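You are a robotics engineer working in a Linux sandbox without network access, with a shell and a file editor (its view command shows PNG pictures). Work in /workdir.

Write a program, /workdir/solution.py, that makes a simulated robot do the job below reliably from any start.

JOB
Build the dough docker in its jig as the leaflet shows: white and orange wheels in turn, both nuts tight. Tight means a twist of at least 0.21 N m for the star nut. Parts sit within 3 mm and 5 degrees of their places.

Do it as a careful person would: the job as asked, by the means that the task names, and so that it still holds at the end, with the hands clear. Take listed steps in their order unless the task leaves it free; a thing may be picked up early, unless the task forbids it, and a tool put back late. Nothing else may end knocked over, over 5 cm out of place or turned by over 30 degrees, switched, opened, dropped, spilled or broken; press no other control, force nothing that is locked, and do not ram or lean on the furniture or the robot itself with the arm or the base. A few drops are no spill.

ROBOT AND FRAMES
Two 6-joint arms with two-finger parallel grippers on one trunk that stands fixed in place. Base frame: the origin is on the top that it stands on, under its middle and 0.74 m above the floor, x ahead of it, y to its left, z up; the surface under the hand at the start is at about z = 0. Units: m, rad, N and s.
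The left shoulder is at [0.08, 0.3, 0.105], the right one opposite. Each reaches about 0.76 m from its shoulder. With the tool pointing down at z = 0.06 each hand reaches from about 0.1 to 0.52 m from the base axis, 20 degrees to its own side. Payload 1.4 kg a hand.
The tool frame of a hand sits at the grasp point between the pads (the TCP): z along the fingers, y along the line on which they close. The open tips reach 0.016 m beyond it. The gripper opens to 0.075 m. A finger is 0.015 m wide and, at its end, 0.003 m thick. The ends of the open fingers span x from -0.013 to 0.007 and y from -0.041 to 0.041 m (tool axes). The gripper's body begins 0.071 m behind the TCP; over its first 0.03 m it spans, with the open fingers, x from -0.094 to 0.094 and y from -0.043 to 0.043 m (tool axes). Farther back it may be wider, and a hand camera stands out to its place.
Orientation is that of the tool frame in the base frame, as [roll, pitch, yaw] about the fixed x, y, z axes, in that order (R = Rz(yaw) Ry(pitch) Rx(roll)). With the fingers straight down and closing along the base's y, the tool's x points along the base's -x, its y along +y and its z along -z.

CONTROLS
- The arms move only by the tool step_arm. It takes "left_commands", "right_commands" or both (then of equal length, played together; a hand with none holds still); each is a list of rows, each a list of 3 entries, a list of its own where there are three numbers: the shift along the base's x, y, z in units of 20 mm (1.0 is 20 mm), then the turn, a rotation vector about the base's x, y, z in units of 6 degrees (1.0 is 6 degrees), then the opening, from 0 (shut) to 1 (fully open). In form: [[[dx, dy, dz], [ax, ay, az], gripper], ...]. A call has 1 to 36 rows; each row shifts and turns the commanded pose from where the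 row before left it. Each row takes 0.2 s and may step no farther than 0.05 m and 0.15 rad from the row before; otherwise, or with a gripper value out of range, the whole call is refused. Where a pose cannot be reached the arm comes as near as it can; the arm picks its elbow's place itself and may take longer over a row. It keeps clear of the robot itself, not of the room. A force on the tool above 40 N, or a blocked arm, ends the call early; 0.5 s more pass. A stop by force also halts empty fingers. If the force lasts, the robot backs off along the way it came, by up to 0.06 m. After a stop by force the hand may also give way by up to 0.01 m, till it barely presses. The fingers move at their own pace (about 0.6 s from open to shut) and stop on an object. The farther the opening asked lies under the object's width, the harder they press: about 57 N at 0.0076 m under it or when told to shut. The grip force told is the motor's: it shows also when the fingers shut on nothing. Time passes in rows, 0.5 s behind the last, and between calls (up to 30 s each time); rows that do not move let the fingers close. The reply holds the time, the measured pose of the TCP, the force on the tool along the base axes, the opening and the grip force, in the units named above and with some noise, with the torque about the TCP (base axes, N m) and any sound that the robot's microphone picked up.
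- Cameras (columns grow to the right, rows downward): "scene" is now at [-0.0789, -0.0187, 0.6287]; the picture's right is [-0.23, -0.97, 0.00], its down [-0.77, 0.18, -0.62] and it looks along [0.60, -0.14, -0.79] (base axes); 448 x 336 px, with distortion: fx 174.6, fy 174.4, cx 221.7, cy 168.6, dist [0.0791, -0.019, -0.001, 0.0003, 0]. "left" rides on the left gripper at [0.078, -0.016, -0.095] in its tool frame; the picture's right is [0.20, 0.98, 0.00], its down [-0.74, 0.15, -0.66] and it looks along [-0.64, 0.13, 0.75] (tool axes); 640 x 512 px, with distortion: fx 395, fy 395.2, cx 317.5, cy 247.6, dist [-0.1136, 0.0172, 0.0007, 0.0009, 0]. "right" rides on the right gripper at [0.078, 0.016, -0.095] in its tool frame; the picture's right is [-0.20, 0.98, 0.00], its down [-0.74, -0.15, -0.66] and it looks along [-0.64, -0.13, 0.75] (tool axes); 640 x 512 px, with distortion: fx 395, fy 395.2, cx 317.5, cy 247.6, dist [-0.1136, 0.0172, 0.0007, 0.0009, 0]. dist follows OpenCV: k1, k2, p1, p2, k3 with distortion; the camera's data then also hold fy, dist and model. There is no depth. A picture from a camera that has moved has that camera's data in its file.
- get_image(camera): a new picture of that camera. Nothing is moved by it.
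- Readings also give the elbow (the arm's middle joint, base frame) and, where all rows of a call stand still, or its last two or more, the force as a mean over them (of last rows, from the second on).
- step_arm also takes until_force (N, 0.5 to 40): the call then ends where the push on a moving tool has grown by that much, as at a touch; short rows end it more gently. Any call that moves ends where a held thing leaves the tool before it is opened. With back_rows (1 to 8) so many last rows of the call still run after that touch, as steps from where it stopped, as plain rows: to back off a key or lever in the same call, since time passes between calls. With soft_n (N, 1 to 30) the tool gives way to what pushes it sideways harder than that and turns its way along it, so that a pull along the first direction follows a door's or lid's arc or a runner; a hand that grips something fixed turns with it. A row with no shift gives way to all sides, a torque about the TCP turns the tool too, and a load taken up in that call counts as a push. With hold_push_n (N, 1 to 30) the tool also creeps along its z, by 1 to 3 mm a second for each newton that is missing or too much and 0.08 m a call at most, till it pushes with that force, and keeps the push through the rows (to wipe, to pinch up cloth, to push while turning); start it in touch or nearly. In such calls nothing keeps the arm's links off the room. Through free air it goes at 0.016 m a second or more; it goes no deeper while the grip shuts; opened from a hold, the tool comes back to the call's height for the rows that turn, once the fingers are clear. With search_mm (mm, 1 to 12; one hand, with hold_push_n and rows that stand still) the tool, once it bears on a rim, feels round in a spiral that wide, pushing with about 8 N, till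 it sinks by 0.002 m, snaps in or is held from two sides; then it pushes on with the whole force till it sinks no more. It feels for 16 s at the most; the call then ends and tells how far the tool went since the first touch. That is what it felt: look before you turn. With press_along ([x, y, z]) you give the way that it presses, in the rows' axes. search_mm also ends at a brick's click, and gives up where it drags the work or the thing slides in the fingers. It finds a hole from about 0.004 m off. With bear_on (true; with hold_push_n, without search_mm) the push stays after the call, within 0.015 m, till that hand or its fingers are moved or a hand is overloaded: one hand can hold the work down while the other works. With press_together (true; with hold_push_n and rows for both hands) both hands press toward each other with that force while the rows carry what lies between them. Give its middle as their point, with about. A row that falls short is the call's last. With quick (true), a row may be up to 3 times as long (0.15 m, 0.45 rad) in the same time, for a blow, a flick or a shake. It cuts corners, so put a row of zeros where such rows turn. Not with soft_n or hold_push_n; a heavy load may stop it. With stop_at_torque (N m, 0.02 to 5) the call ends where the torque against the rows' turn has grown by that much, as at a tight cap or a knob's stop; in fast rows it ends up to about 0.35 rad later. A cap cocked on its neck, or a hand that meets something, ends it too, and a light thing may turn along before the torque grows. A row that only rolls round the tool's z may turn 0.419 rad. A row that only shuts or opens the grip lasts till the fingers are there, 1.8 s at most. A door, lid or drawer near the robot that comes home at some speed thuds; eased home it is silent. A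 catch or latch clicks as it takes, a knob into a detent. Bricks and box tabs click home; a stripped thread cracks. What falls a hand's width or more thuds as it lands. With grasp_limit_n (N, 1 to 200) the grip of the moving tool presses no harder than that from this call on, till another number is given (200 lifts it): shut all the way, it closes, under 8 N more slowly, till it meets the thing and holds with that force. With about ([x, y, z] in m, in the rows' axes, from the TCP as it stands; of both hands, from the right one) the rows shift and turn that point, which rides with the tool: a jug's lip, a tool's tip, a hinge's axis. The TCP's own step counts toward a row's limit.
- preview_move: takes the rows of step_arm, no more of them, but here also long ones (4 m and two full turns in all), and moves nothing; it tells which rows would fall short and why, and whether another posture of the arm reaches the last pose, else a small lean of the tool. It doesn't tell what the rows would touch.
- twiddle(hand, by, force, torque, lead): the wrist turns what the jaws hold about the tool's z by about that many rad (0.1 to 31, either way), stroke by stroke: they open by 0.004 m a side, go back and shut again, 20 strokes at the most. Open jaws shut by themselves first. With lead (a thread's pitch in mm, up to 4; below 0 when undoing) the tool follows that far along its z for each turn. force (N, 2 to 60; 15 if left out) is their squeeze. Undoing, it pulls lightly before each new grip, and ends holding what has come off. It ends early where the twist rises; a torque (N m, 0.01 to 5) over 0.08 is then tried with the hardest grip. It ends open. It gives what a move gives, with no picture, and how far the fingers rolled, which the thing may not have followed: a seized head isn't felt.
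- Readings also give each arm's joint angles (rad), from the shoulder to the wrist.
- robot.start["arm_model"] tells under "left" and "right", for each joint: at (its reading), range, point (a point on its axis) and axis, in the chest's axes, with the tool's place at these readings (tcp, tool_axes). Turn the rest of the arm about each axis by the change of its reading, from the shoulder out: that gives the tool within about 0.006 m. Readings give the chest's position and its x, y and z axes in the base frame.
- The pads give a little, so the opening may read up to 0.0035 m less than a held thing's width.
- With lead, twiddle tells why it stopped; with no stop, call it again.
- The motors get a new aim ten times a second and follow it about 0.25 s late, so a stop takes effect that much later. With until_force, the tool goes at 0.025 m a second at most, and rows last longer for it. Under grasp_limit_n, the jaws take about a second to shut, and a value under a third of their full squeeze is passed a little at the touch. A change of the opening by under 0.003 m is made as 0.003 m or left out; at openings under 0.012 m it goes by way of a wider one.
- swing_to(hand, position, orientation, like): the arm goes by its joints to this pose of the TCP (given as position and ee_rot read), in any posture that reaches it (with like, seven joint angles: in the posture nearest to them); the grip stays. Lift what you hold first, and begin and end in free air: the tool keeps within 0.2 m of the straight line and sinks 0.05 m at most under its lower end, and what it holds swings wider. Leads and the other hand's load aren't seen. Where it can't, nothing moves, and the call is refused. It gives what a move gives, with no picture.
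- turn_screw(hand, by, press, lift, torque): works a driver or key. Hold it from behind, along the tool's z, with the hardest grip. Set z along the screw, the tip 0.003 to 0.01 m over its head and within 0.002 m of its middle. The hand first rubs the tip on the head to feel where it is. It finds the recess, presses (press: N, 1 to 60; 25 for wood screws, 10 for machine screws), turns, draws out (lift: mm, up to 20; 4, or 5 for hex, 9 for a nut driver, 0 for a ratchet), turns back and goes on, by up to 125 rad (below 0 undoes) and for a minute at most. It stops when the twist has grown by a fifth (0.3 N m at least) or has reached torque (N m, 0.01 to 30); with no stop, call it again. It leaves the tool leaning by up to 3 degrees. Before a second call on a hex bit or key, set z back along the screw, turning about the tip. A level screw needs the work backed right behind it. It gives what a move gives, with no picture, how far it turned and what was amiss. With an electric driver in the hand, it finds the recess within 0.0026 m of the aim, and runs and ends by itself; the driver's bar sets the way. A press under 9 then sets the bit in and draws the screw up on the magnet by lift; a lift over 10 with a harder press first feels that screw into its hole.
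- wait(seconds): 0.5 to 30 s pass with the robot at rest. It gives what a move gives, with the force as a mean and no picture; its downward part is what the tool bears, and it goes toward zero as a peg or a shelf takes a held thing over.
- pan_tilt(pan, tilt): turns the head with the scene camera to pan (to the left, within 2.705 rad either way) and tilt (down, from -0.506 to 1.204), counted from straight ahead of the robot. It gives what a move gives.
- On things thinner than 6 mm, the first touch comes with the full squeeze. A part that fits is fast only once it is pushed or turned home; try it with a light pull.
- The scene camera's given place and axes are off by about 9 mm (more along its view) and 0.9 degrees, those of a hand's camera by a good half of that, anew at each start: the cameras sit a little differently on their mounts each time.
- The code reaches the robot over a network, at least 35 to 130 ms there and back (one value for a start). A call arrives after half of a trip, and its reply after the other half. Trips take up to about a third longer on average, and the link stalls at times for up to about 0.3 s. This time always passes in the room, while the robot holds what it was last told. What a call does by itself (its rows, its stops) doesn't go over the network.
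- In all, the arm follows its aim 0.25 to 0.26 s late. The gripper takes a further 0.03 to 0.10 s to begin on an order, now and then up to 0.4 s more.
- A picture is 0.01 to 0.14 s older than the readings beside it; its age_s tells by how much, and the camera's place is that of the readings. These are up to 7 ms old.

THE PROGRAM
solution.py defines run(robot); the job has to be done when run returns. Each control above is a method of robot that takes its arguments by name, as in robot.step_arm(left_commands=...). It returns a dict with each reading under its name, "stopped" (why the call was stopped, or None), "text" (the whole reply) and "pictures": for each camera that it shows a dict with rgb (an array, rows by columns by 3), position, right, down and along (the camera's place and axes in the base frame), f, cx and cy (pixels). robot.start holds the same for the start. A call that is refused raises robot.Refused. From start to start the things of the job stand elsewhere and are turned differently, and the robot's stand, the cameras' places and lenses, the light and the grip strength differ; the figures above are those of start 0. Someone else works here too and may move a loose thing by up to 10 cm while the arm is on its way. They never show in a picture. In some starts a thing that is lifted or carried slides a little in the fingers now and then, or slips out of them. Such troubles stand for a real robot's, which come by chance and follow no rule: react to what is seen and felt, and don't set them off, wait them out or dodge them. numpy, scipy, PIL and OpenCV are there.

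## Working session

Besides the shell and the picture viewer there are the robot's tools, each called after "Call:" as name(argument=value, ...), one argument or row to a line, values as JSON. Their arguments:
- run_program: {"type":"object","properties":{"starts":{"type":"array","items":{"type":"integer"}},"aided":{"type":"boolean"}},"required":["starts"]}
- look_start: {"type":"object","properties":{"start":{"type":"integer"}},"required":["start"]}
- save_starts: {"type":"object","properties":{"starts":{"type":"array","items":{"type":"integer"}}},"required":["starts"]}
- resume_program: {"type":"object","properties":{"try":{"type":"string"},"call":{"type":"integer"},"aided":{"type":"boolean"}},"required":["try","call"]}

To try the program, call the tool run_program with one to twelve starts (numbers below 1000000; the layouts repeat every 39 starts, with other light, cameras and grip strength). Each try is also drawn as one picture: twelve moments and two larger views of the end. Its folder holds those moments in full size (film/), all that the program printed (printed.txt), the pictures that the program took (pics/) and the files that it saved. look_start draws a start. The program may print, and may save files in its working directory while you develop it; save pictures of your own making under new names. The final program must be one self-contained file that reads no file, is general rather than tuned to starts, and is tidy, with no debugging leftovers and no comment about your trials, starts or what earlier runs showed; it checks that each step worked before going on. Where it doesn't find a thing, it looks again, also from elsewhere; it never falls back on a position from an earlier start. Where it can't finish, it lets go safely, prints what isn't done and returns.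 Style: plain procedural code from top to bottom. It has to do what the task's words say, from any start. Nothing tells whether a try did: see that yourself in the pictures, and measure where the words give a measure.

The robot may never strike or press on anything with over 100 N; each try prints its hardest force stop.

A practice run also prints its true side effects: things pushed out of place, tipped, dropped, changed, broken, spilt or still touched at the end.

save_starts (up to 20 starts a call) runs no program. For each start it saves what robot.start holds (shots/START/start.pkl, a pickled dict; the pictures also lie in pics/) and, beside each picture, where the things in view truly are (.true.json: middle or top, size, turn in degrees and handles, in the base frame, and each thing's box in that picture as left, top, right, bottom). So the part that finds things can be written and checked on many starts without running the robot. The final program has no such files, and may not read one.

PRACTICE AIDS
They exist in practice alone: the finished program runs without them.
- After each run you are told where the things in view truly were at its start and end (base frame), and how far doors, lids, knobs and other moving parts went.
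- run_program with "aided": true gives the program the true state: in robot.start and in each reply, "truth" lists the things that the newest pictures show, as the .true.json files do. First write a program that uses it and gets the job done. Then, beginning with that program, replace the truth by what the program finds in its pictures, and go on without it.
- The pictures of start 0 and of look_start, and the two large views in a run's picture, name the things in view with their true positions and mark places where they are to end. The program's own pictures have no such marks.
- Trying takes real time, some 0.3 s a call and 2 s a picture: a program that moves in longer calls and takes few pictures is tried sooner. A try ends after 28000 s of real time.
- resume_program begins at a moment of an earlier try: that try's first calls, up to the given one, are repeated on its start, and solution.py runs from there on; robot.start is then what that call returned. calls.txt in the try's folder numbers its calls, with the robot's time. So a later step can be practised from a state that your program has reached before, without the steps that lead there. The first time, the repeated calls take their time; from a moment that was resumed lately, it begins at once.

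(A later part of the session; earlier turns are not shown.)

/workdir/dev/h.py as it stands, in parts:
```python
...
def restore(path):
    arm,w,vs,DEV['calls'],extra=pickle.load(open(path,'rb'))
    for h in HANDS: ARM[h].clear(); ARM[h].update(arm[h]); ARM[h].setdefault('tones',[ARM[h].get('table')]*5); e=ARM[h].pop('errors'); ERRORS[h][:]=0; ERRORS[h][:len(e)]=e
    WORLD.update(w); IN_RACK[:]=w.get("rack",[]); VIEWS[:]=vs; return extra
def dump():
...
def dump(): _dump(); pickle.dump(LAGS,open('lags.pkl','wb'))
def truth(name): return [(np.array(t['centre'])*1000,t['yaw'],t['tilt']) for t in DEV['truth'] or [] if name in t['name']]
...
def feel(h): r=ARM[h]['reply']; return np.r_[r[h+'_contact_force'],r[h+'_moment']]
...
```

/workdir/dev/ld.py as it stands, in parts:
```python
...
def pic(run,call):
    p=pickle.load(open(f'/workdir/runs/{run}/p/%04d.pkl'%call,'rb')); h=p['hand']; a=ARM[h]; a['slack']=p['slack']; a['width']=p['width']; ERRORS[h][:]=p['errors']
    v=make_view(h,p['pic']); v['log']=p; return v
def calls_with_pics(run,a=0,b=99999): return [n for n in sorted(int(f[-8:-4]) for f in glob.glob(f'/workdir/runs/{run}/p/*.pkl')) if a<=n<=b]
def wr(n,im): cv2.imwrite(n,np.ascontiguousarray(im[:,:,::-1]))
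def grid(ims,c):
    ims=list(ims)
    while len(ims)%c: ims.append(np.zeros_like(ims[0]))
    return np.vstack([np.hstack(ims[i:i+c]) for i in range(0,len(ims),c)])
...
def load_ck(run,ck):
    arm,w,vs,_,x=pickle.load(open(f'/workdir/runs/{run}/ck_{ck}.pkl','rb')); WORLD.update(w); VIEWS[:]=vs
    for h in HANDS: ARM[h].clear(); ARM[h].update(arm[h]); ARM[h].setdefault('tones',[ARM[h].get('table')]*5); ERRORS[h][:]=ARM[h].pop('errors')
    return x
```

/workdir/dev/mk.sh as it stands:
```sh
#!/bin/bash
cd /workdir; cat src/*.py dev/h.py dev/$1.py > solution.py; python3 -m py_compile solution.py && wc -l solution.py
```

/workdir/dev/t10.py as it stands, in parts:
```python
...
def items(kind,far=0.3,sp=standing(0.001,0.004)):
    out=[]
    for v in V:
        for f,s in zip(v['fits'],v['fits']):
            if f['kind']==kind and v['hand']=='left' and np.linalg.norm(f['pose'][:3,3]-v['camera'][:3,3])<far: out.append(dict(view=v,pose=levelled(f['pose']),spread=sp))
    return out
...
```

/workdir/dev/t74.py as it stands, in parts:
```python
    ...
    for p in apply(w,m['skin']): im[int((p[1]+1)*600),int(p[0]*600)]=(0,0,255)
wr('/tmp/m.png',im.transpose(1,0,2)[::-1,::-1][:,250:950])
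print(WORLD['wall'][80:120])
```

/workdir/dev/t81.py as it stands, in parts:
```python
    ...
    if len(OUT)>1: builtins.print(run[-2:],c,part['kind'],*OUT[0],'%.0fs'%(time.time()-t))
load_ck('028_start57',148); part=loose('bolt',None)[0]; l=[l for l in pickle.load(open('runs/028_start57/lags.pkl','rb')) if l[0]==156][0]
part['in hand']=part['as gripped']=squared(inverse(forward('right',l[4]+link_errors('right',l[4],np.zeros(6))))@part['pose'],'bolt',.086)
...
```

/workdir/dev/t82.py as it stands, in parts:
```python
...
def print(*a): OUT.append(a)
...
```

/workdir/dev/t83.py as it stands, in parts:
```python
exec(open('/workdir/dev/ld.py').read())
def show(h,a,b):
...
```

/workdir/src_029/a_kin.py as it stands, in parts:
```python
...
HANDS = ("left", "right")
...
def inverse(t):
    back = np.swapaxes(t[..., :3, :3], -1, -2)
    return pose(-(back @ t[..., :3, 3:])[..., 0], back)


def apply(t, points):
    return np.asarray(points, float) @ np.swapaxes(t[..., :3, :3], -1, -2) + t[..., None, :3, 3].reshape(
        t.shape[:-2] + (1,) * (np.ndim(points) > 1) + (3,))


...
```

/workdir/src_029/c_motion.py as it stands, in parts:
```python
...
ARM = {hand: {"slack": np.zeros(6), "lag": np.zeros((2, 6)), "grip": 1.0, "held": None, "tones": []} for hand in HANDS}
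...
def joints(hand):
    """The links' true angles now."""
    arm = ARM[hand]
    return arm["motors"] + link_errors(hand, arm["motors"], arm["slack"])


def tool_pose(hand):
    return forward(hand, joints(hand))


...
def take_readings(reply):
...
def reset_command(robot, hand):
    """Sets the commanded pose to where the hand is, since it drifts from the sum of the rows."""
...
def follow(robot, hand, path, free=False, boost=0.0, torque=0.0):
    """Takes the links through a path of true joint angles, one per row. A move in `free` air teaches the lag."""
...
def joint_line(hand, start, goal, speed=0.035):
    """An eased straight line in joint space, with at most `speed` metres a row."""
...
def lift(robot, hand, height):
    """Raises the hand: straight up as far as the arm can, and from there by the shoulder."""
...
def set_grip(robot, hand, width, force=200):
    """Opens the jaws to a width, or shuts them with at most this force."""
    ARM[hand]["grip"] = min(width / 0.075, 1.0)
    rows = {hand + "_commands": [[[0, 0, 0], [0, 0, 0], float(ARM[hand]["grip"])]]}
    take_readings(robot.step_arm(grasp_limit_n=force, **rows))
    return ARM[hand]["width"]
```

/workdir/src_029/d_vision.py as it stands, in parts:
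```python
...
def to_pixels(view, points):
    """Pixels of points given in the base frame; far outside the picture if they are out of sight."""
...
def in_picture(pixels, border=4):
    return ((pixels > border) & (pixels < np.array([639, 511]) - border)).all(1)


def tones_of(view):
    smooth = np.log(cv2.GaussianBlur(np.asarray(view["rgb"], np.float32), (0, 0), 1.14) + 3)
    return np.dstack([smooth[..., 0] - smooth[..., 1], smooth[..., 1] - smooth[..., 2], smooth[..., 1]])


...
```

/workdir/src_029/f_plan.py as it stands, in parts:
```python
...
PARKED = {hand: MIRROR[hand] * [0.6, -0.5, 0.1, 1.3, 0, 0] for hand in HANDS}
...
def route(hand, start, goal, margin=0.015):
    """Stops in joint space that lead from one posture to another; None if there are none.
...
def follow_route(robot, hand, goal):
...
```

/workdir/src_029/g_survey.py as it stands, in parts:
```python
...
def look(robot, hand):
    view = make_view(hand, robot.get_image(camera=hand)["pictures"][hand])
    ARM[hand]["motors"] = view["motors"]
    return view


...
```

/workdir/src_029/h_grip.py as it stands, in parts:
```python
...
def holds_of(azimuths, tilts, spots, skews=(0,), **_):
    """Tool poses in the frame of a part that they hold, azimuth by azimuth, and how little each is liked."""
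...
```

Call:
run_program(
  starts=[96],
  aided=true,
)

```text
start 96: the program ran to its end; ended at 17 s after 15 calls; force stops 0; side effects: none; picture: runs/030_start96/film.png
truly, at the start (base frame, m): long bolt middle [0.165, -0.106, 0.083], turned -95.0 degrees; side arm middle [0.516, -0.265, 0.004], turned -114.0 degrees; long bolt middle [0.21, -0.109, 0.083], turned -95.0 degrees; side arm middle [0.446, -0.053, 0.004], turned -166.0 degrees; pin wheel middle [0.24, 0.086, 0.011], turned 127.0 degrees; pin wheel middle [0.17, 0.297, 0.011], turned -168.0 degrees; pin wheel middle [0.389, 0.232, 0.011], turned 150.0 degrees; pin wheel middle [0.476, 0.176, 0.011], turned -5.0 degrees; pin wheel middle [0.295, 0.227, 0.011], turned 39.0 degrees; docker handle middle [0.322, -0.118, 0.078], turned -95.0 degrees; star nut middle [0.147, 0.055, 0.008], turned 126.0 degrees; hopper middle [0.39, -0.415, 0.023], turned -90.0 degrees; burr housing middle [0.27, -0.4, 0.019], turned -90.0 degrees; bridge middle [0.48, -0.485, 0.005], turned -90.0 degrees; thumb nut middle [0.38, -0.52, 0.007], turned -90.0 degrees; bolt rack middle [0.225, -0.11, 0.035], turned -95.0 degrees
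truly, at the end (base frame, m): long bolt middle [0.165, -0.106, 0.083], turned -95.0 degrees; long bolt middle [0.21, -0.109, 0.083], turned -95.0 degrees; side arm middle [0.446, -0.053, 0.004], turned -166.0 degrees; pin wheel middle [0.24, 0.086, 0.011], turned 127.0 degrees; pin wheel middle [0.17, 0.297, 0.011], turned -168.0 degrees; pin wheel middle [0.389, 0.232, 0.011], turned 150.0 degrees; pin wheel middle [0.476, 0.176, 0.011], turned -5.0 degrees; pin wheel middle [0.295, 0.227, 0.011], turned 39.0 degrees; docker handle middle [0.322, -0.118, 0.078], turned -95.0 degrees; star nut middle [0.147, 0.055, 0.008], turned 126.0 degrees; burr housing middle [0.27, -0.4, 0.019], turned -90.0 degrees; flour bin middle [0.276, -0.505, 0.023], turned -90.0 degrees; hopper middle [0.39, -0.415, 0.023], turned -90.0 degrees; thumb nut middle [0.38, -0.52, 0.007], turned -90.0 degrees; bridge middle [0.48, -0.485, 0.005], turned -90.0 degrees; bolt rack middle [0.225, -0.11, 0.035], turned -95.0 degrees
calls 15 sim 16 real 10 cpu 1 MB 90
```

```bash
cd /workdir && cat runs/030_start96/log.txt | cut -c1-700
```

```text
[10 16s] [1.38, 1.1, -1.06, 0.94, 0.07, -0.06] [0.16 0.29 0.05] every row is in reach
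[11 16s] [1.3, 1.1, -1.06, 0.94, 0.07, -0.06] [0.21 0.28 0.05] every row is in reach
[12 16s] [1.2, 1.1, -1.06, 0.94, 0.07, -0.06] [0.27 0.26 0.05] every row is in reach
[13 16s] [1.0, 1.1, -1.06, 0.94, 0.07, -0.06] [0.38 0.21 0.05] every row is in reach
[14 16s] [1.38, 0.9, -0.7, 0.8, 0.07, -0.06] [0.16 0.26 0.05] every row is in reach
[15 16s] [0.6, 1.2, -1.25, 1.0, 0.07, -0.06] [0.56 0.05 0.05] every row is in reach
[15 16s] checkpoint
```

```bash
cd /workdir && cat > dev/x_prev.py <<'EOF'
def main(robot):
    take_readings(robot.start)
    for hand in HANDS:
        reset_command(robot, hand)
        follow(robot, hand, joint_line(hand, joints(hand), joints(hand) - [0, 0.5, 0, 0, 0, 0]))
        set_grip(robot, hand, 0.042)
        follow(robot, hand, joint_line(hand, joints(hand), PARKED[hand]))
    h='right'; reset_command(robot,h)
    keep={k:dict(v) for k,v in ARM.items()}
    restore('/workdir/runs/029_start96/ck_555.pkl')
    for k in ARM: ARM[k].update(keep[k])
    goal=np.array([1.38,1.1,-1.06,0.94,0.07,-0.06]); stops=route(h,joints(h),goal); print(stops)
    real=robot.step_arm
    class R:
        Refused=robot.Refused
        def step_arm(s,**k):
            r=real(**k); print([l[:400] for l in r['text'].split('\n') if 'reach' in l or 'row' in l], r[h+'_joint angles']); return r
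        def swing_to(s,**k): return robot.swing_to(**k)
    print(follow_route(R(),h,goal))
EOF
dev/mk.sh x_prev
```

```text
2137 solution.py
```

Call:
run_program(
  starts=[96],
  aided=true,
)

```text
start 96: the program ran to its end; ended at 66 s after 14 calls; force stops 0; side effects: none; picture: runs/031_start96/film.png
truly, at the start (base frame, m): long bolt middle [0.165, -0.106, 0.083], turned -95.0 degrees; side arm middle [0.516, -0.265, 0.004], turned -114.0 degrees; long bolt middle [0.21, -0.109, 0.083], turned -95.0 degrees; side arm middle [0.446, -0.053, 0.004], turned -166.0 degrees; pin wheel middle [0.24, 0.086, 0.011], turned 127.0 degrees; pin wheel middle [0.17, 0.297, 0.011], turned -168.0 degrees; pin wheel middle [0.389, 0.232, 0.011], turned 150.0 degrees; pin wheel middle [0.476, 0.176, 0.011], turned -5.0 degrees; pin wheel middle [0.295, 0.227, 0.011], turned 39.0 degrees; docker handle middle [0.322, -0.118, 0.078], turned -95.0 degrees; star nut middle [0.147, 0.055, 0.008], turned 126.0 degrees; hopper middle [0.39, -0.415, 0.023], turned -90.0 degrees; burr housing middle [0.27, -0.4, 0.019], turned -90.0 degrees; bridge middle [0.48, -0.485, 0.005], turned -90.0 degrees; thumb nut middle [0.38, -0.52, 0.007], turned -90.0 degrees; bolt rack middle [0.225, -0.11, 0.035], turned -95.0 degrees
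truly, at the end (base frame, m): long bolt middle [0.165, -0.106, 0.083], turned -95.0 degrees; side arm middle [0.516, -0.265, 0.004], turned -114.0 degrees; long bolt middle [0.21, -0.109, 0.083], turned -95.0 degrees; side arm middle [0.446, -0.053, 0.004], turned -166.0 degrees; pin wheel middle [0.17, 0.297, 0.011], turned -168.0 degrees; pin wheel middle [0.389, 0.232, 0.011], turned 150.0 degrees; pin wheel middle [0.476, 0.176, 0.011], turned -5.0 degrees; pin wheel middle [0.295, 0.227, 0.011], turned 39.0 degrees; docker handle middle [0.322, -0.118, 0.078], turned -95.0 degrees; star nut middle [0.317, -0.19, 0.008], turned 92.0 degrees; bolt rack middle [0.225, -0.11, 0.035], turned -95.0 degrees
calls 560 sim 66 real 79 cpu 44 MB 121
```

```bash
cd /workdir && cat runs/031_start96/log.txt | cut -c1-600
```

```text
[555 16s] detour 1 5
[555 16s] [[-0.59 -0.5   0.1   1.31 -0.01 -0.02]
 [-0.61 -0.66  0.    1.26 -0.05  0.02]
 [-0.59 -0.89 -0.22  1.17 -0.   -0.19]
 [-0.42 -1.07 -0.11  1.16 -0.17 -0.45]
 [-0.1  -1.43 -0.05  1.33 -0.67 -0.38]
 [ 1.29  1.03 -1.1   1.2   0.23 -0.04]
 [ 1.38  1.1  -1.06  0.94  0.07 -0.06]]
[555 16s] detour 1 5
[557 55s] [] [0.03, -1.199, 0.0, 1.433, 1.299, 2.143, -0.323]
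[558 63s] [] [1.285, 0.997, 0.0, 0.459, 1.175, 1.335, -0.014]
[559 65s] ['right hand out of reach, approached as far as the arm can: row 7 (row 7: the arm would meet the other arm; short by 0.006 m and 0.017 rad)'] [1.368, 1.079, 0.0, 0.517, 0.976, 1.464, -0.033]
[559 65s] cut short: time_s: 65.0
left_position: [0.2326, 0.4207, 0.2732]
left_ee_rot: [3.131, 0.691, -2.541]
left_contact_force: [-0.2, 0.5, 0.9]
left_moment: [-0.06, 0.04, -0.02]
left_width: 0.042
left_finger_force: 0.0
left_joint angles: [-0.602, -0.515, 0.0, 1.681, 1.286, 1.58, -0.002]
left_elbow: [-0.0311, 0.2381,  hand out of reach, approached as far as the arm can: row 7 (row 7: the arm would meet the other arm; short by 0.006 m and 0.017 rad)
right joints allow a turn about the tool's z of: [1.396, 0.0]
chest position: [-0.0001, -0.0001, 0.105]
chest axes: [[1.0, 0.0, 0.0], [0.0, 1.0, 0.0], [0.0, 0.0, 1.0]]
[560 66s] False
[560 66s] checkpoint
```

```bash
cd /workdir && cat > dev/t86.py <<'EOF'
exec(open('/workdir/dev/ld.py').read())
# crops round fallen bolts in the last sweeps
cases=[('029_start57',[.244,-.003,.015],224,368),('029_start60',[.306,-.266,.018],281,353),('029_start73',[.256,-.196,.027],700,784),('028_start57',None,169,330),('028_start69',None,0,9999)]
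ims=[]
for run,c,a,b in cases[:3]:
    n=0
    for call in calls_with_pics(run,a,b):
        v=pic(run,call); px=to_pixels(v,np.array([c]))
        if in_picture(px,90)[0] and n<5:
            u,w=px[0].astype(int); im=np.pad(np.asarray(v['rgb']),((100,100),(100,100),(0,0)))[w-30:w+230,u-30:u+230][::-1,::-1].copy(); im=cv2.resize(im,None,fx=1.15,fy=1.15); cv2.putText(im,'%d %s'%(call,v['hand'][0]),(3,15),0,.5,(255,255,0),1); ims.append(im); n+=1
    while len(ims)%5: ims.append(0*ims[0])
wr('/tmp/m.png',grid(ims,5))
EOF
python3 dev/t86.py
```

```text
(no output)
```

View /tmp/m.png

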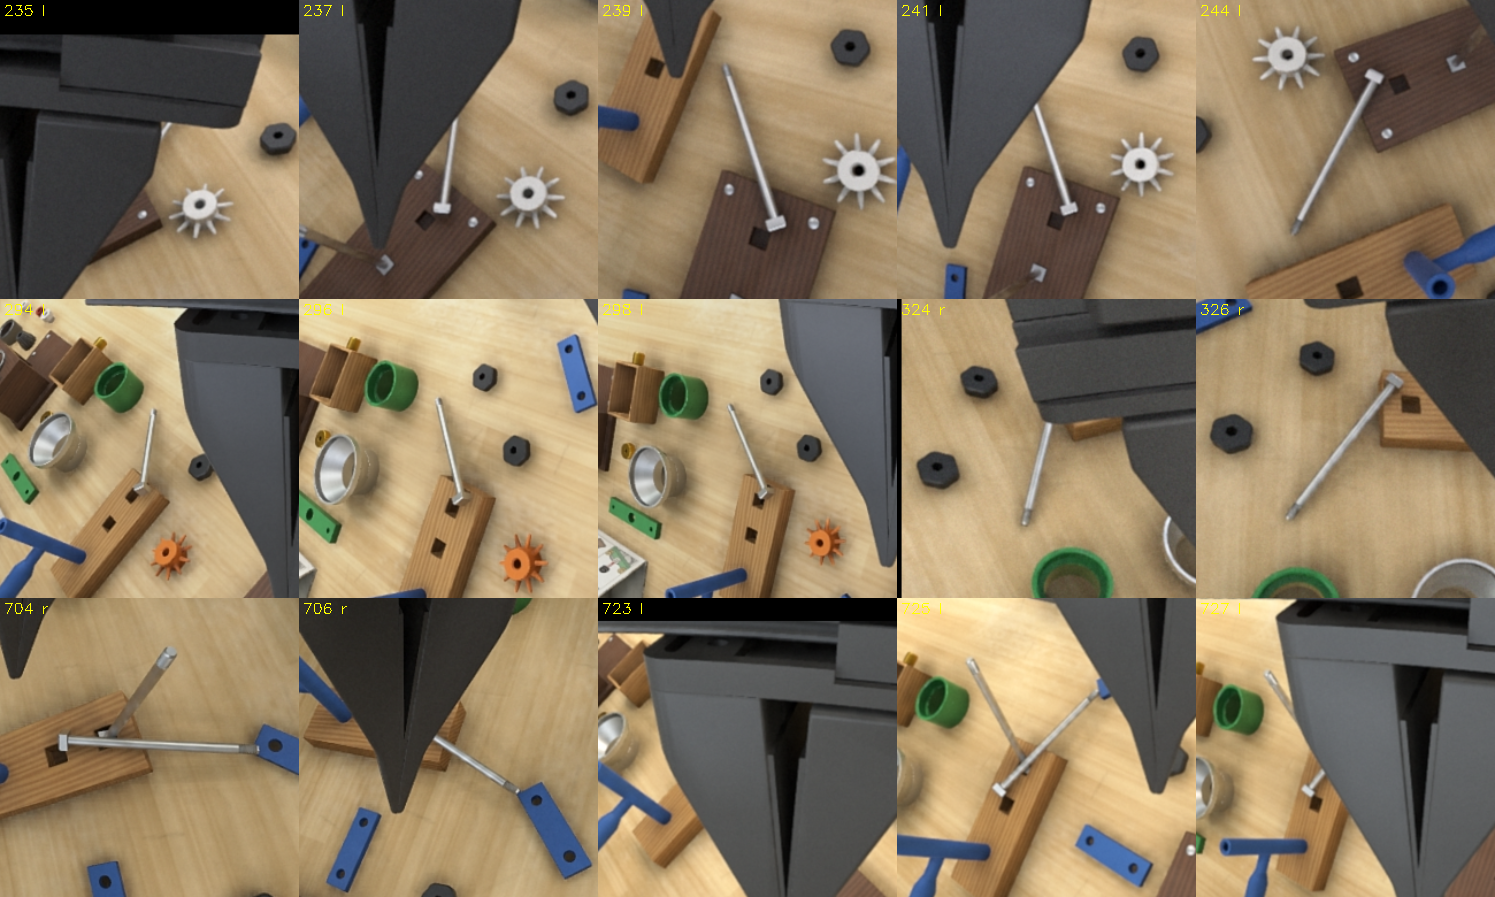

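```bash
cd /workdir && sed -n 1,49p src/b_shapes.py | cut -c1-150; sed -n 20,60p dev/ld.py; cat dev/t82.py | head -30
```

```text
# ---------------------------------------------------------------- shapes of the things
# A shape is a union of convex solids, each given by its corners in millimetres. It holds their
# planes, points along their edges (for fitting to pictures) and points on their skin.

def box(xs, ys, zs):
    return np.array([(x, y, z) for x in xs for y in ys for z in zs], float)


def lathe(*profile, sides=24):
    """Corners of a round solid about z from (radius, height) pairs."""
    angle = np.arange(sides) * 2 * np.pi / sides
    around = np.c_[np.cos(angle), np.sin(angle), 0 * angle] * (1 + 3.6 / sides ** 2)
    return np.vstack([radius * around + height * Z for radius, height in profile])


def along_x(corners, height):
    return corners[:, [2, 0, 1]] + height * Z


def edge_points(a, b, normal, other_normal, spacing):
    """Rows of point, direction, both face normals and whether the edge is sharp."""
    length = np.linalg.norm(b - a)
    n = max(1, round(length / spacing))
    return [np.r_[a + (b - a) * (i + 0.5) / n, (b - a) / length, normal, other_normal, abs(normal @ other_normal) < 0.5]
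            for i in range(n)]


def shape(*solids, holes=(), spacing=3.0):
    """`holes` are further outlines on faces that look up. One that is given several times counts for more in a fit."""
    planes, edges, skin = [], [], []
    for corners in solids:
        hull = ConvexHull(corners)
        planes.append(np.unique(hull.equations.round(6), axis=0))
        for face, (triangle, neighbours) in enumerate(zip(corners[hull.simplices], hull.neighbors)):
            normal = hull.equations[face, :3]
            for k, other in enumerate(neighbours):
                if other > face and normal @ hull.equations[other, :3] < 0.9999:
                    edges += edge_points(*np.delete(triangle, k, 0), normal, hull.equations[other, :3], spacing)
            n = int(np.ptp(triangle, axis=0).max() / 3) + 1
            i, j = np.tril_indices(n + 1)
            skin.append(np.c_[n - i, i - j, j] @ triangle / n)
    for outline in holes:
        for a, b in zip(outline, np.roll(outline, 1, 0)):
            edges += edge_points(a, b, Z, Z, 3.0)
    edges, corners = np.array(edges), np.vstack(solids) / 1000
    edges[:, 12] += (edges[:, 6:9] == edges[:, 9:12]).all(1)
    edges[:, :3] /= 1000
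    im=cv2.resize(rgb,None,fx=s,fy=s,interpolation=cv2.INTER_CUBIC)
    for f in fits:
        for u,n,d,c,e in zip(*f['debug']):
            p=tuple(((u+0.5)*s-0.5).round().astype(int)); cv2.circle(im,p,int(s>2),(0,255,0) if abs(d)<0.7 and c>0.4 else (255,0,0) if c>0.4 else (255,255,0),-1) if s>2 else cv2.rectangle(im,p,(p[0]+1,p[1]+1),(0,255,0) if abs(d)<0.7 and c>0.4 else (255,0,0) if c>0.4 else (255,255,0),-1)
    return im
PAL=np.array([(200,200,120),(255,255,255),(255,120,0),(0,60,255),(0,0,0),(120,50,50),(180,130,40)],np.uint8)
def plot(series,W=320,H=260,title='',xl=None,yl=None):
    """series: list of (x,y,rgb)"""
    im=np.full((H,W,3),255,np.uint8); xs=np.concatenate([np.atleast_1d(s[0]) for s in series]); ys=np.concatenate([np.atleast_1d(s[1]) for s in series])
    xl=xl or (np.nanmin(xs),np.nanmax(xs)+1e-9); yl=yl or (np.nanmin(ys),np.nanmax(ys)+1e-9)
    P=lambda x,y:(int(35+(x-xl[0])/(xl[1]-xl[0])*(W-45)),int(H-20-(y-yl[0])/(yl[1]-yl[0])*(H-35)))
    for k,l in enumerate((xl,yl)):
        st=10**np.floor(np.log10((l[1]-l[0])/3)); st*=min((1,2,5,10),key=lambda m:abs((l[1]-l[0])/st/m-5))
        for t in np.arange(np.ceil(l[0]/st),l[1]/st+1e-9)*st:
            a,b=(P(t,yl[0]),P(t,yl[1])) if k==0 else (P(xl[0],t),P(xl[1],t)); cv2.line(im,a,b,(215,215,215)); cv2.putText(im,'%g'%round(t,6),(a[0]-8,H-5) if k==0 else (1,a[1]+4),0,0.36,(0,0,0))
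    for x,y,c in series:
        for a,b in zip(np.atleast_1d(x),np.atleast_1d(y)):
            if np.isfinite(a+b): cv2.circle(im,P(a,b),2,c,-1)
    cv2.putText(im,title,(40,11),0,0.42,(0,0,0)); return im
def load_run(run,ck,keep=lambda p:True):
    arm,w,vs,_,_=pickle.load(open(f'/workdir/runs/{run}/ck_{ck}.pkl','rb')); WORLD.update(w); VIEWS[:]=vs; V=[]
    for h in HANDS: ARM[h].clear(); ARM[h].update(arm[h]); e=ARM[h].pop('errors'); ERRORS[h][:]=0; ERRORS[h][:len(e)]=e
    for p in pickle.load(open(f'/workdir/runs/{run}/log.pkl','rb')):
        if keep(p):
            a=ARM[p['hand']]; a['slack']=p['slack']; a['width']=p['width']; v=make_view(p['hand'],p['pic']); v['log']=p; V.append(v)
    return V
def mm(t,o): return difference(t,o)*np.r_[[1000]*3,[1/DEG]*3]
def show_cal():
    sd=np.sqrt(np.diag(np.linalg.inv(WORLD['normal'])))
    for i,h in enumerate(HANDS):
        if not ERRORS[h].any(): continue
        e=ERRORS[h]; s=sd[30*i:30*i+30].reshape(5,6); print(h,'off',e[0]/DEG,s[0]/DEG,'flex',e[1]/DEG,'bl',e[2]/DEG,'mount',e[3,:3]*1000,s[3,:3]*1000,e[3,3:]/DEG,'foot',e[4,:3]*1000,e[4,3:5]/DEG)
    print('jig',WORLD['jig'][:2,3]*1000,heading(WORLD['jig'])/DEG,np.array([s.get('surprise',-1) for v in VIEWS for s in v['sightings'] if s['of jig']]).round())
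def load_ck(run,ck):
    arm,w,vs,_,x=pickle.load(open(f'/workdir/runs/{run}/ck_{ck}.pkl','rb')); WORLD.update(w); VIEWS[:]=vs
    for h in HANDS: ARM[h].clear(); ARM[h].update(arm[h]); ARM[h].setdefault('tones',[ARM[h].get('table')]*5); ERRORS[h][:]=ARM[h].pop('errors')
    return x
exec(open('/workdir/dev/ld.py').read())
import re,builtins
def print(*a): OUT.append(a)
solids=(box((-7, 7), (-7, 7), (0, 8)), lathe((4, 8), (4, 135.2), sides=16),lathe((3.9, 135.2), (3.9, 149), (3, 150), sides=16))
def variant(sp,top):
    m=shape(*solids,spacing=sp); e=shape(solids[0],spacing=top)['edges']; e=e[e[:,2]>0.0079]; o=m['edges']; m['edges']=np.vstack([o,e]); return m
M={'new':SHAPES['bolt']}
data=[]
for run in sys.argv[1:]:
    cks=sorted(int(f.split('_')[-1][:-4]) for f in glob.glob(f'runs/{run}/ck_*.pkl'))
    tips=[int(m[1]) for l in open(f'runs/{run}/log.txt') if (m:=re.match(r'\[(\d+) \d+s\] in hand',l))]
    for a,b in zip(cks,cks[1:]):
        load_ck(run,a); old=[t['seat'] for t in WORLD['things'] if 'seat' in t]
        load_ck(run,b); new=[t for t in WORLD['things'] if 'seat' in t and not any(np.allclose(t['seat'],o) for o in old)]
        if len(new)==1 and new[0]['kind']=='bolt':
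            part=new[0]; g=part['as gripped']; line=f'{run[-2:]} {b:4d}'
            for k in M:
                SHAPES['bolt']=M[k]; part['as gripped']=part['in hand']=g; P=[]; S=[]
                for c in [c for c in tips if a<c<=b][:2]:
                    OUT=[]; v=pic(run,c)
                    for hh in HANDS: ARM[hh]['held']=None
                    ARM[v['hand']]['held']=part; locate_in_hand(v); P.append(apply(inverse(g),part['in hand'][:3,3])*1000); S.append(OUT[0][0].split()[-2:] if len(OUT)>1 else OUT[0][0].split()[-1:])
                line+=f" | {' '.join('/'.join(s) for s in S):20s} {str(P[0].round(1)):16s} d {np.linalg.norm(P[1]-P[0]):.1f}"
            builtins.print(line)
```

```bash
cd /workdir && cat > dev/boltpics.py <<'EOF'
exec(open('/workdir/dev/ld.py').read())
import re,builtins
def boltpics(run):
    """(call, nominal in-hand pose, list of later calls) for each held bolt"""
    out=[]; cur=None
    for l in open(f'runs/{run}/log.txt'):
        m=re.match(r'\[(\d+) \d+s\] (.*)',l)
        if not m: continue
        if m[2].startswith('STEP') or m[2].startswith('move aside'):
            cur=None
            if m[2].startswith('STEP bolt') and 'inf' not in m[2]:
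                n=re.findall(r'float64\((-?[\d.]+)\)',m[2]); cur=dict(az=float(n[0]),tilt=float(n[1]),calls=[]); out.append(cur)
        elif cur and m[2].startswith('in hand'): cur['calls'].append(int(m[1]))
    for c in out: c['nominal']=inverse(holds_of([round(c['az']/15)*15],[c['tilt']+(c['tilt'] in(15,9,19))],[(0,.086)])[0][0])
    return [c for c in out if c['calls']]
def first_ck(run): return min(int(f.split('_')[-1][:-4]) for f in glob.glob(f'runs/{run}/ck_*.pkl'))
EOF
cat > dev/t87.py <<'EOF'
exec(open('/workdir/dev/boltpics.py').read())
strips=[]
for run in [r.split('/')[-1] for r in sorted(glob.glob('runs/02[89]_*'))]:
    load_ck(run,first_ck(run)); line=run[-11:]
    for c in boltpics(run):
        for call in c['calls'][:2]:
            v=pic(run,call); W=v['tool']@c['nominal']; z=np.arange(0.085,0.16,0.0005)
            eye=apply(inverse(W),v['camera'][:3,3])*[1,1,0]; f=eye/np.linalg.norm(eye); side=np.cross(Z,f)
            T=tones_of(v); prof=[]
            pts=(z[:,None,None]*Z+0.0035*f+np.linspace(-.006,.006,25)[:,None]*side); px=to_pixels(v,apply(W,pts.reshape(-1,3))).reshape(len(z),-1,2).astype(np.float32)
            st=cv2.remap(np.asarray(v['rgb']),px,None,cv2.INTER_LINEAR); t=cv2.remap(T,px,None,cv2.INTER_LINEAR)[:,9:16].mean(1); g=t[:,2]
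            con=np.array([g[i-6:i-1].mean()-g[i+1:i+12].mean() for i in range(6,len(z)-12)]); i=con.argmax(); other=con[np.abs(np.arange(len(con))-i)>14].max()
            line+=' | %5.1f %.2f/%.2f'%(135.2-z[i+6]*1000,con[i],other)
            st=cv2.resize(st[::-1],None,fx=1.5,fy=2); st[int((len(z)-1-i-6)*2),:6]=(255,0,0); strips.append(np.pad(st,((0,2),(0,2),(0,0))))
    print(line)
wr('/tmp/m.png',(255*(grid(strips,38)/255)**.7).astype(np.uint8))
EOF
python3 dev/t87.py
```

```text
028_start54 |   1.2 0.29/0.22 |  -7.8 0.35/0.30 |  -7.3 0.51/0.33 |  -0.3 0.26/0.20
028_start56 |   0.2 0.57/0.16 |  -0.3 0.45/0.11 |  -1.3 0.48/0.15 |  -1.8 0.38/0.25
028_start57 |  19.7 0.58/0.12 |   4.2 0.22/0.19 |  -0.3 0.50/0.24 |  -0.8 0.65/0.09
028_start59 |  -3.3 0.43/0.16 |  -7.3 0.40/0.19 |   0.2 0.35/0.20 |   0.7 0.65/0.12
028_start61 |  -0.8 0.36/0.11 |  -0.8 0.37/0.14 |  -0.8 0.36/0.16 |  -1.3 0.48/0.18
028_start62 |  -0.3 0.57/0.14 |  -7.8 0.34/0.27 |   0.7 0.49/0.18 |  -0.8 0.38/0.13
028_start63 |  -0.8 0.45/0.14 |  -0.8 0.43/0.11 |  -6.8 0.31/0.20 |  -0.8 0.56/0.22
028_start64 |   0.2 0.53/0.18 |  -0.8 0.25/0.09 |  -5.3 0.62/0.27 |  -0.3 0.66/0.16
028_start65 |   0.2 0.57/0.17 |   0.2 0.50/0.21 |   0.2 0.66/0.17 |  -0.3 0.92/0.17
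028_start66 |  -0.8 0.85/0.14 |  -0.3 0.56/0.10 |  -0.3 0.55/0.12 |   0.2 0.64/0.19
028_start67 |   1.2 0.32/0.16 |   0.7 0.40/0.15 |  -3.8 0.29/0.18 |  -1.3 0.54/0.09
028_start69 |   0.2 0.42/0.16 |  -0.3 0.50/0.12 |   0.7 0.54/0.14 |   0.7 0.68/0.28
029_start57 |   0.2 0.53/0.15 |   0.2 0.72/0.14 |  -4.8 0.40/0.19 |  -0.3 0.49/0.13
029_start60 |  -0.3 0.55/0.16 |  -0.8 0.44/0.21 |  -0.3 0.34/0.07 |   0.2 0.72/0.09
029_start63 |  -0.3 0.51/0.16 |  -0.3 0.57/0.32 |  -0.3 0.42/0.23 |  -0.8 0.78/0.25
029_start69 |   0.7 0.42/0.15 |  -0.3 0.55/0.11 |  -0.3 0.40/0.12 |   0.2 0.41/0.15
029_start70 |   0.7 0.57/0.19 |   1.7 0.34/0.22 |   1.7 0.32/0.23 |  -4.3 0.29/0.23
029_start71 |  -0.8 0.53/0.17 |  -0.8 0.66/0.27 |  -1.3 0.74/0.20 |  -1.3 0.78/0.14
029_start72 |   0.2 0.36/0.15 |  -0.8 0.51/0.29 |   1.2 0.22/0.17 |   1.7 0.49/0.26
029_start73 |   9.7 0.39/0.27 |  13.7 0.41/0.21
029_start75 |  -0.8 0.56/0.23 |  -1.3 0.59/0.12 |   0.2 0.42/0.20 | -18.3 0.55/0.42
029_start78 |  -0.3 0.33/0.16 |  -0.3 0.63/0.12 |  -1.3 0.28/0.18 |  -1.3 0.57/0.26
029_start88 |  -0.3 0.35/0.13 |  -0.3 0.56/0.12 |   1.2 0.42/0.16 |   1.2 0.58/0.33
029_start96 |  19.2 0.48/0.23 |  16.2 0.29/0.26 |  -8.8 0.27/0.24 |  -0.8 0.49/0.16
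```

View /tmp/m.png

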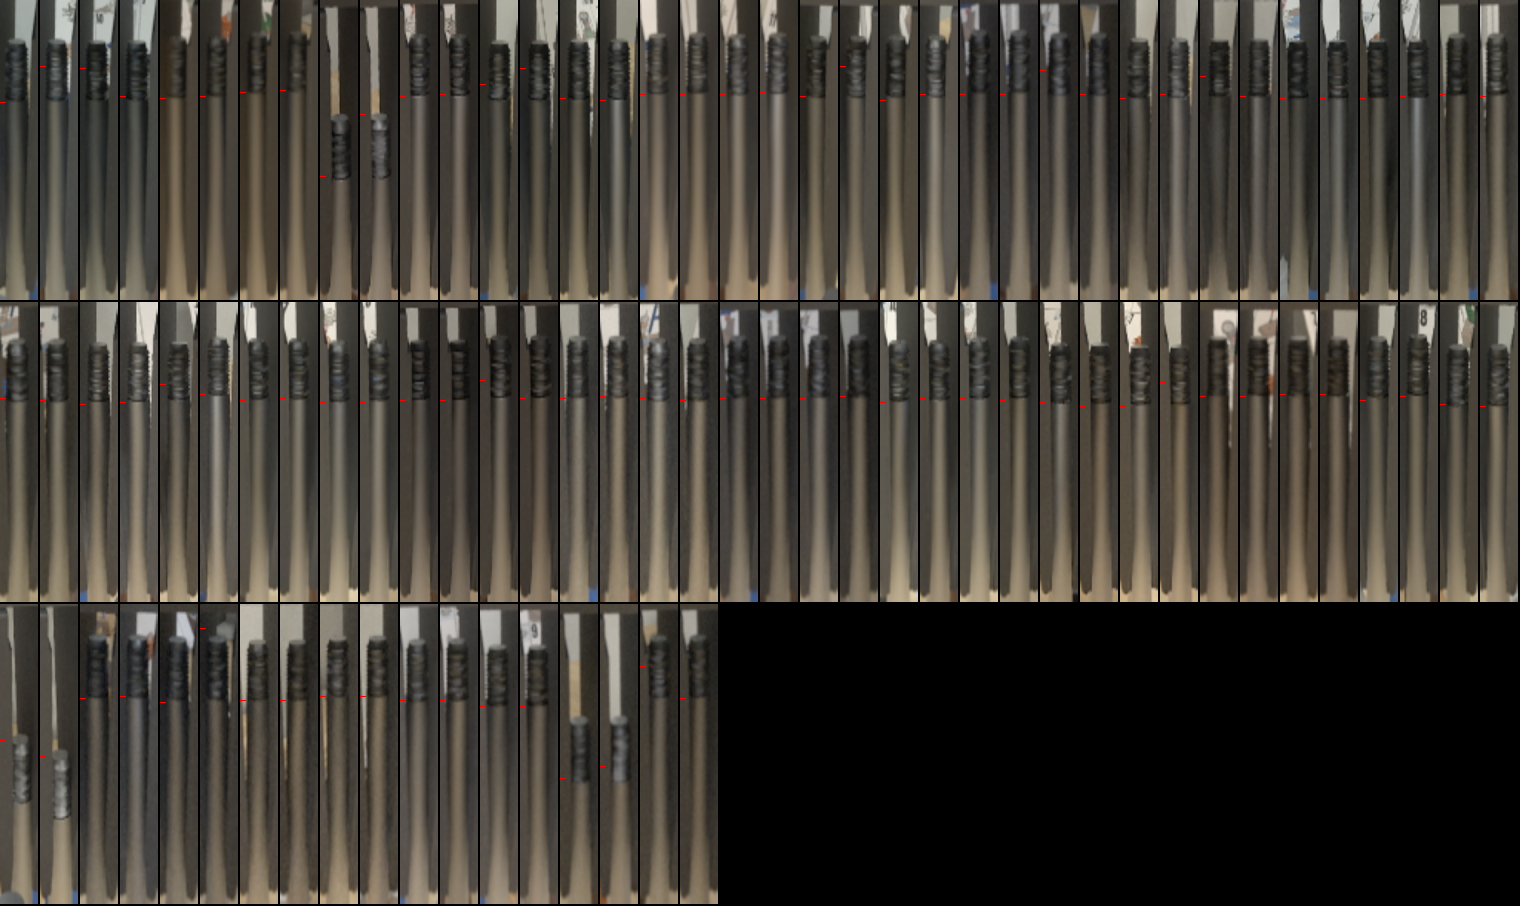

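```bash
cd /workdir && cat > dev/t87.py <<'EOF'
exec(open('/workdir/dev/boltpics.py').read())
D=[]
for run in [r.split('/')[-1] for r in sorted(glob.glob('runs/02[689]_*'))]:
    try: load_ck(run,first_ck(run))
    except Exception as e: continue
    for c in boltpics(run):
        for call in c['calls'][:3]:
            v=pic(run,call); W=v['tool']@c['nominal']; z=np.arange(0.09,0.15,0.00025)
            eye=apply(inverse(W),v['camera'][:3,3]); a=np.arctan2(eye[1],eye[0])+np.linspace(-.5,.5,9)
            pts=z[:,None,None]*Z+0.004*np.c_[np.cos(a),np.sin(a),0*a]; px=to_pixels(v,apply(W,pts.reshape(-1,3))).reshape(len(z),-1,2).astype(np.float32)
            D.append((run[-11:],call,cv2.remap(tones_of(v),px,None,cv2.INTER_LINEAR)))
pickle.dump(D,open('/tmp/rings.pkl','wb'))
EOF
python3 dev/t87.py; cat > dev/t88.py <<'EOF'
import pickle,numpy as np
D=pickle.load(open('/tmp/rings.pkl','rb')); z=np.arange(0.09,0.15,0.00025); last=None; M=[]
for run,call,t in D:
    g=t[...,2]; r=np.abs(g[4:]-g[:-4]).mean(1); zz=z[2:-2]
    # the best split into a smooth stretch and a rough one as long as the thread
    e=np.minimum(r,0.08); n=44; sc=np.array([e[i:i+n].mean()+e[i:i+4].mean()*.3-2*e[max(i-n,0):i-1].mean() for i in range(12,len(e)-n)]); i=sc.argmax()+12
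    j=i+r[i:i+7].argmax(); M.append((r[:i-3].max(),r[j],np.median(r[:i-3])))
    if run!=last: print('\n'+run[:3]+run[-3:],end=' '); last=run
    print('%5.1f'%(135.2-zz[j]*1000),end=' ')
M=np.array(M); print(); print(np.percentile(M,[0,2,10,50,90,98,100],axis=0).round(3))
EOF
python3 dev/t88.py
```

```text
26_107  -0.8  -0.8   1.4   1.4 
26_113  -0.6  -0.6  -0.6  19.7  19.7 
26_115  17.4  17.4  -0.1  -0.1 
26_116   1.2   1.2   0.7   0.7 
026t51  -1.1  -0.1  -0.8  -0.6 
026t53   0.7   0.7  -0.3  -0.1 
026t80  -1.6  -2.6  -1.6  -0.6 
026t84  -1.1  -1.3  -1.1  -0.6   0.4 
026t91  -0.8  -1.6  -0.3  -0.1 
026t94  -0.1  -0.1  -0.1  -0.6  -0.6  -0.6 
026t99   0.9   0.9   0.4   0.4 
028t54   0.7   0.7   0.7   0.7 
028t56  -0.1  -0.3  -1.3  -1.8 
028t57  20.4  20.2  -0.8  -0.6  -4.6 
028t59  -0.3   0.7   0.4   0.4 
028t61  -1.1  -1.3  -0.8  -1.1 
028t62  -0.1  -0.1  -0.3  -0.1 
028t63  -1.6  -1.6  -0.6  -0.8 
028t64  -0.1  -0.1  -0.3  -0.6 
028t65   0.2   0.2  -0.3  -0.3 
028t66  -1.1  -0.8  -1.1   0.4   0.4 
028t67   0.4   0.4  -0.1  -1.3 
028t69  -0.3  -0.3  -1.1   0.4   0.2  -1.1 
029t57  -0.1  -0.1  -0.6  -0.6  -0.1 
029t60  -0.6  -0.6   0.4   0.2   1.9 
029t63  -0.6  -0.6  -0.6  -0.8  -1.1 
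029t69   0.2  -0.1  -0.3  -0.6 
029t70   0.7   0.7   0.7   1.2   1.2 
029t71  -1.1  -1.1  -1.1  -1.1  -1.1 
029t72  -0.6  -1.1   1.7   1.4 
029t73  25.2  28.4  29.2 
029t75  -1.1  -1.1  -0.6  -0.6 
029t78  -0.3  -0.6  -1.3  -1.3 
029t88  -0.1  -0.3   0.9   0.9 
029t96  19.9  19.2  20.2  -1.1  -1.3  -0.8 
[[0.023 0.12  0.009]
 [0.024 0.211 0.01 ]
 [0.028 0.307 0.012]
 [0.038 0.548 0.017]
 [0.053 0.796 0.024]
 [0.064 0.929 0.027]
 [0.075 1.007 0.028]]
```

```bash
cd /workdir && cat > dev/x_prev.py <<'EOF'
def main(robot):
    restore('/workdir/runs/029_start73/ck_150.pkl'); h='right'
    print({k:robot.start[k] for k in robot.start if k.startswith('right_') or k=='time_s'})
    ARM[h]['grip']=0; take_readings(robot.start); reset_command(robot,h)
    for i in range(5):
        lift(robot,h,0.008); r=ARM[h]['reply']; look(robot,h); print(r['right_width'],r['right_finger_force'],feel(h),tool_pose(h)[2,3],truth('bolt'))
EOF
dev/mk.sh x_prev; ls runs/029_start73/ck_*
```

```text
2124 solution.py
runs/029_start73/ck_150.pkl
runs/029_start73/ck_330.pkl
runs/029_start73/ck_402.pkl
runs/029_start73/ck_406.pkl
runs/029_start73/ck_478.pkl
runs/029_start73/ck_482.pkl
runs/029_start73/ck_554.pkl
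runs/029_start73/ck_558.pkl
runs/029_start73/ck_630.pkl
runs/029_start73/ck_634.pkl
runs/029_start73/ck_706.pkl
runs/029_start73/ck_710.pkl
runs/029_start73/ck_784.pkl
```

Call:
resume_program(
  try="029_start73",
  call=159,
  aided=true,
)

```text
start 73: the program ran to its end; ended at 399 s after 11 calls; force stops 0; side effects: docker bolt1 is still touched; picture: runs/032_start73/film.png
truly, at the start (base frame, m): long bolt middle [0.291, -0.214, 0.083], turned -89.0 degrees; side arm middle [0.327, -0.081, 0.004], turned -92.0 degrees; long bolt middle [0.336, -0.213, 0.083], turned -89.0 degrees; side arm middle [0.154, -0.152, 0.004], turned 134.0 degrees; pin wheel middle [0.192, 0.016, 0.011], turned 139.0 degrees; pin wheel middle [0.207, 0.117, 0.011], turned 101.0 degrees; pin wheel middle [0.439, 0.147, 0.011], turned -144.0 degrees; pin wheel middle [0.461, -0.061, 0.011], turned 61.0 degrees; docker handle middle [0.448, -0.21, 0.078], turned -89.0 degrees; star nut middle [0.183, 0.21, 0.008], turned 162.0 degrees; star nut middle [0.223, -0.063, 0.008], turned -142.0 degrees; bolt rack middle [0.351, -0.213, 0.035], turned -89.0 degrees; hopper middle [0.39, -0.415, 0.023], turned -90.0 degrees; burr housing middle [0.27, -0.4, 0.019], turned -90.0 degrees; bridge middle [0.48, -0.485, 0.005], turned -90.0 degrees; thumb nut middle [0.38, -0.52, 0.007], turned -90.0 degrees
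truly, at the end (base frame, m): long bolt middle [0.291, -0.214, 0.083], turned -89.0 degrees; side arm middle [0.327, -0.081, 0.004], turned -92.0 degrees; long bolt middle [0.334, -0.214, 0.103], turned -84.0 degrees; side arm middle [0.154, -0.152, 0.004], turned 134.0 degrees; pin wheel middle [0.261, 0.249, 0.011], turned -100.0 degrees; pin wheel middle [0.439, 0.147, 0.011], turned -144.0 degrees; pin wheel middle [0.461, -0.061, 0.011], turned 61.0 degrees; docker handle middle [0.448, -0.21, 0.078], turned -89.0 degrees; star nut middle [0.183, 0.21, 0.008], turned 162.0 degrees; star nut middle [0.223, -0.063, 0.008], turned -142.0 degrees; bolt rack middle [0.351, -0.213, 0.035], turned -89.0 degrees; burr housing middle [0.27, -0.4, 0.019], turned -90.0 degrees; hopper middle [0.39, -0.415, 0.023], turned -90.0 degrees; flour bin middle [0.276, -0.505, 0.023], turned -90.0 degrees; thumb nut middle [0.38, -0.52, 0.007], turned -90.0 degrees; bridge middle [0.48, -0.485, 0.005], turned -90.0 degrees
calls 161 sim 399 real 12 cpu 1 MB 100
```

```bash
cd /workdir && cat runs/032_start73/log.txt | sed 's/array(//g; s/  */ /g' | cut -c1-520
```

```text
[150 0s] {'time_s': 390.6, 'right_position': [0.3366, -0.2122, 0.113], 'right_ee_rot': [-3.133, 0.288, -2.908], 'right_contact_force': [-1.6, 0.3, 0.7], 'right_mean force': [-0.8, -0.26, 0.99], 'right_moment': [0.04, 0.1, 0.0], 'right_width': 0.0068, 'right_finger_force': 50.9, 'right_joint angles': [0.314, -0.028, 0.0, 1.892, 0.993, 1.604, 0.079], 'right_elbow': [0.0721, -0.296, 0.369]}
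[153 393s] 0.0068 51.0 [ 0.6 -1. -2.6 -0.01 -0.04 0. ] 0.11716131804071683 [([ 291., -214., 83.]), -89.0, 0), ([ 335., -213., 90.]), -89.0, 0), ([ 351., -213., 35.]), -89.0, 0)]
[155 394s] 0.007 50.8 [-0.8 0.1 -2.5 0.06 -0.04 0.02] 0.1255293776501162 [([ 291., -214., 83.]), -89.0, 0), ([ 335., -213., 83.]), -83.0, 0), ([ 351., -213., 35.]), -89.0, 0)]
[157 396s] 0.0068 51.3 [-2. -1. -2.8 0.01 -0.05 -0.02] 0.13415071949069862 [([ 291., -214., 83.]), -89.0, 0), ([ 335., -213., 92.]), -83.0, 0), ([ 351., -213., 35.]), -89.0, 0)]
[159 397s] 0.0068 51.3 [-2.3 -1.1 -2.5 -0.02 0.01 -0.03] 0.14136365217639504 [([ 291., -214., 83.]), -89.0, 0), ([ 335., -214., 96.]), -84.0, 0), ([ 351., -213., 35.]), -89.0, 0)]
[161 399s] 0.0068 50.6 [-3.3 0. -2.4 0.04 -0.07 0.01] 0.1484582897826289 [([ 291., -214., 83.]), -89.0, 0), ([ 334., -214., 103.]), -84.0, 0), ([ 351., -213., 35.]), -89.0, 0)]
[161 399s] checkpoint
```

```bash
cd /workdir && for r in 029_start63 029_start70 029_start71 028_start66 028_start56 028_start59 028_start65; do echo $r; sed 's/  */ /g; s/\[ /[/g' runs/$r/log.txt | awk '/STEP side/{exit} /\] in hand/{ih=$7" "$8" "$9" "$10" "$11" "$12} /\] pocket/{if(s&&n>=4)print s; s=$1" yaw "$0; s=$1" ih "ih; n=0} /\] over/{s=s" c "$7$8} /touch/{s=s" T"$4" "$5" "$6} /pushed/{n++; s=s" P"$5" "$6" "$7} /bolt in/{s=s" IN"$5" "$6" "$7} END{if(n>=4)print s}' | sed 's/\(\.[0-9]\)[0-9]/\1/g'; done
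```

```text
029_start63
[168 ih [-1.4 0.2 0.6 0.0 0.5 -1.5] c [-0.7-0.7 T[1.2 0.7 7.9] P[0.5 0.0 7.5] P[-0.8 -0.8 6.5] P[-0.3 -0.3 6.2] P[-1.9 -1.7 5.6] IN[0.1 0.2 6.1
029_start70
[170 ih [-0.0 -1.5 -0.3 -0.4 -0. -0.5] c ][-0.7 T[0.6 0.2 8.4] P[-0.7 -1.1 8.0] P[-0.4 -1.4 7.8] P[-1.0 -1.7 7.6] P[-1.3 -2.1 7.7]
029_start71
[129 ih [-1.8 0.7 1.1 0.0 0.8 0.0] c [-0.70.7 T[2.4 -1.9 9.2] P[-0.1 0.6 8.5] P[-0.9 1.1 8.7 P[-1.1 1.0 8.6] P[-1.6 1.2 8.5]
028_start66
[168 ih [-1.7 0.6 1.0 0.0 1.0 0.2] c ][0.7 T[-4.0 0.4 8.2] P[1.5 -1.5 7.7] P[0.6 -1.7 6.6] P[1.6 -1.6 7.0] P[1.9 -2.1 8.1]
028_start56
[131 ih [0.5 0.9 1.1 1.0 -0.2 -1.8] c [0.7-0.7 T[-2.5 2.5 7.9] P[1.1 -1.4 5.9] P[1.4 -1.5 5.8] P[1.4 -1.7 5.5 P[2.0 -1.8 5.4] IN[1.1 -1.8 -0.1
028_start59
[94 ih [-0.6 -0.2 -0.3 0.0 0.2 -0.1] c [0.7-0.7 T[-2.5 2.1 8.8] P[-0.1 -0.9 7.6] P[1.0 -1.3 7.0] P[1.1 -1.4 6.5 P[1.5 -1.5 5.9] IN[-0.8 -0.2 1.1
[128 ih [-1.1 0.3 0.0 0.3 0.7 -0.0] c [0.7-0.7 T[-2.8 2.7 8.2] P[2.2 -0.6 7.1] P[1.6 -1.0 6.3] P[1.9 -1.0 5.5] P[2.3 -1.6 4.5] IN[0.6 0.1 0.0
028_start65
[165 ih [-0.4 0.7 -0.0 0.1 0.1 0.4] c [0.7-0.7 T[-3.9 0.3 7.7 P[1.4 -0.5 7.1] P[1.3 -1.7 6.9] P[2.4 -1.6 6.8 P[2. -2.3 6.2 IN[-0.6 -0.6 -1.1
```

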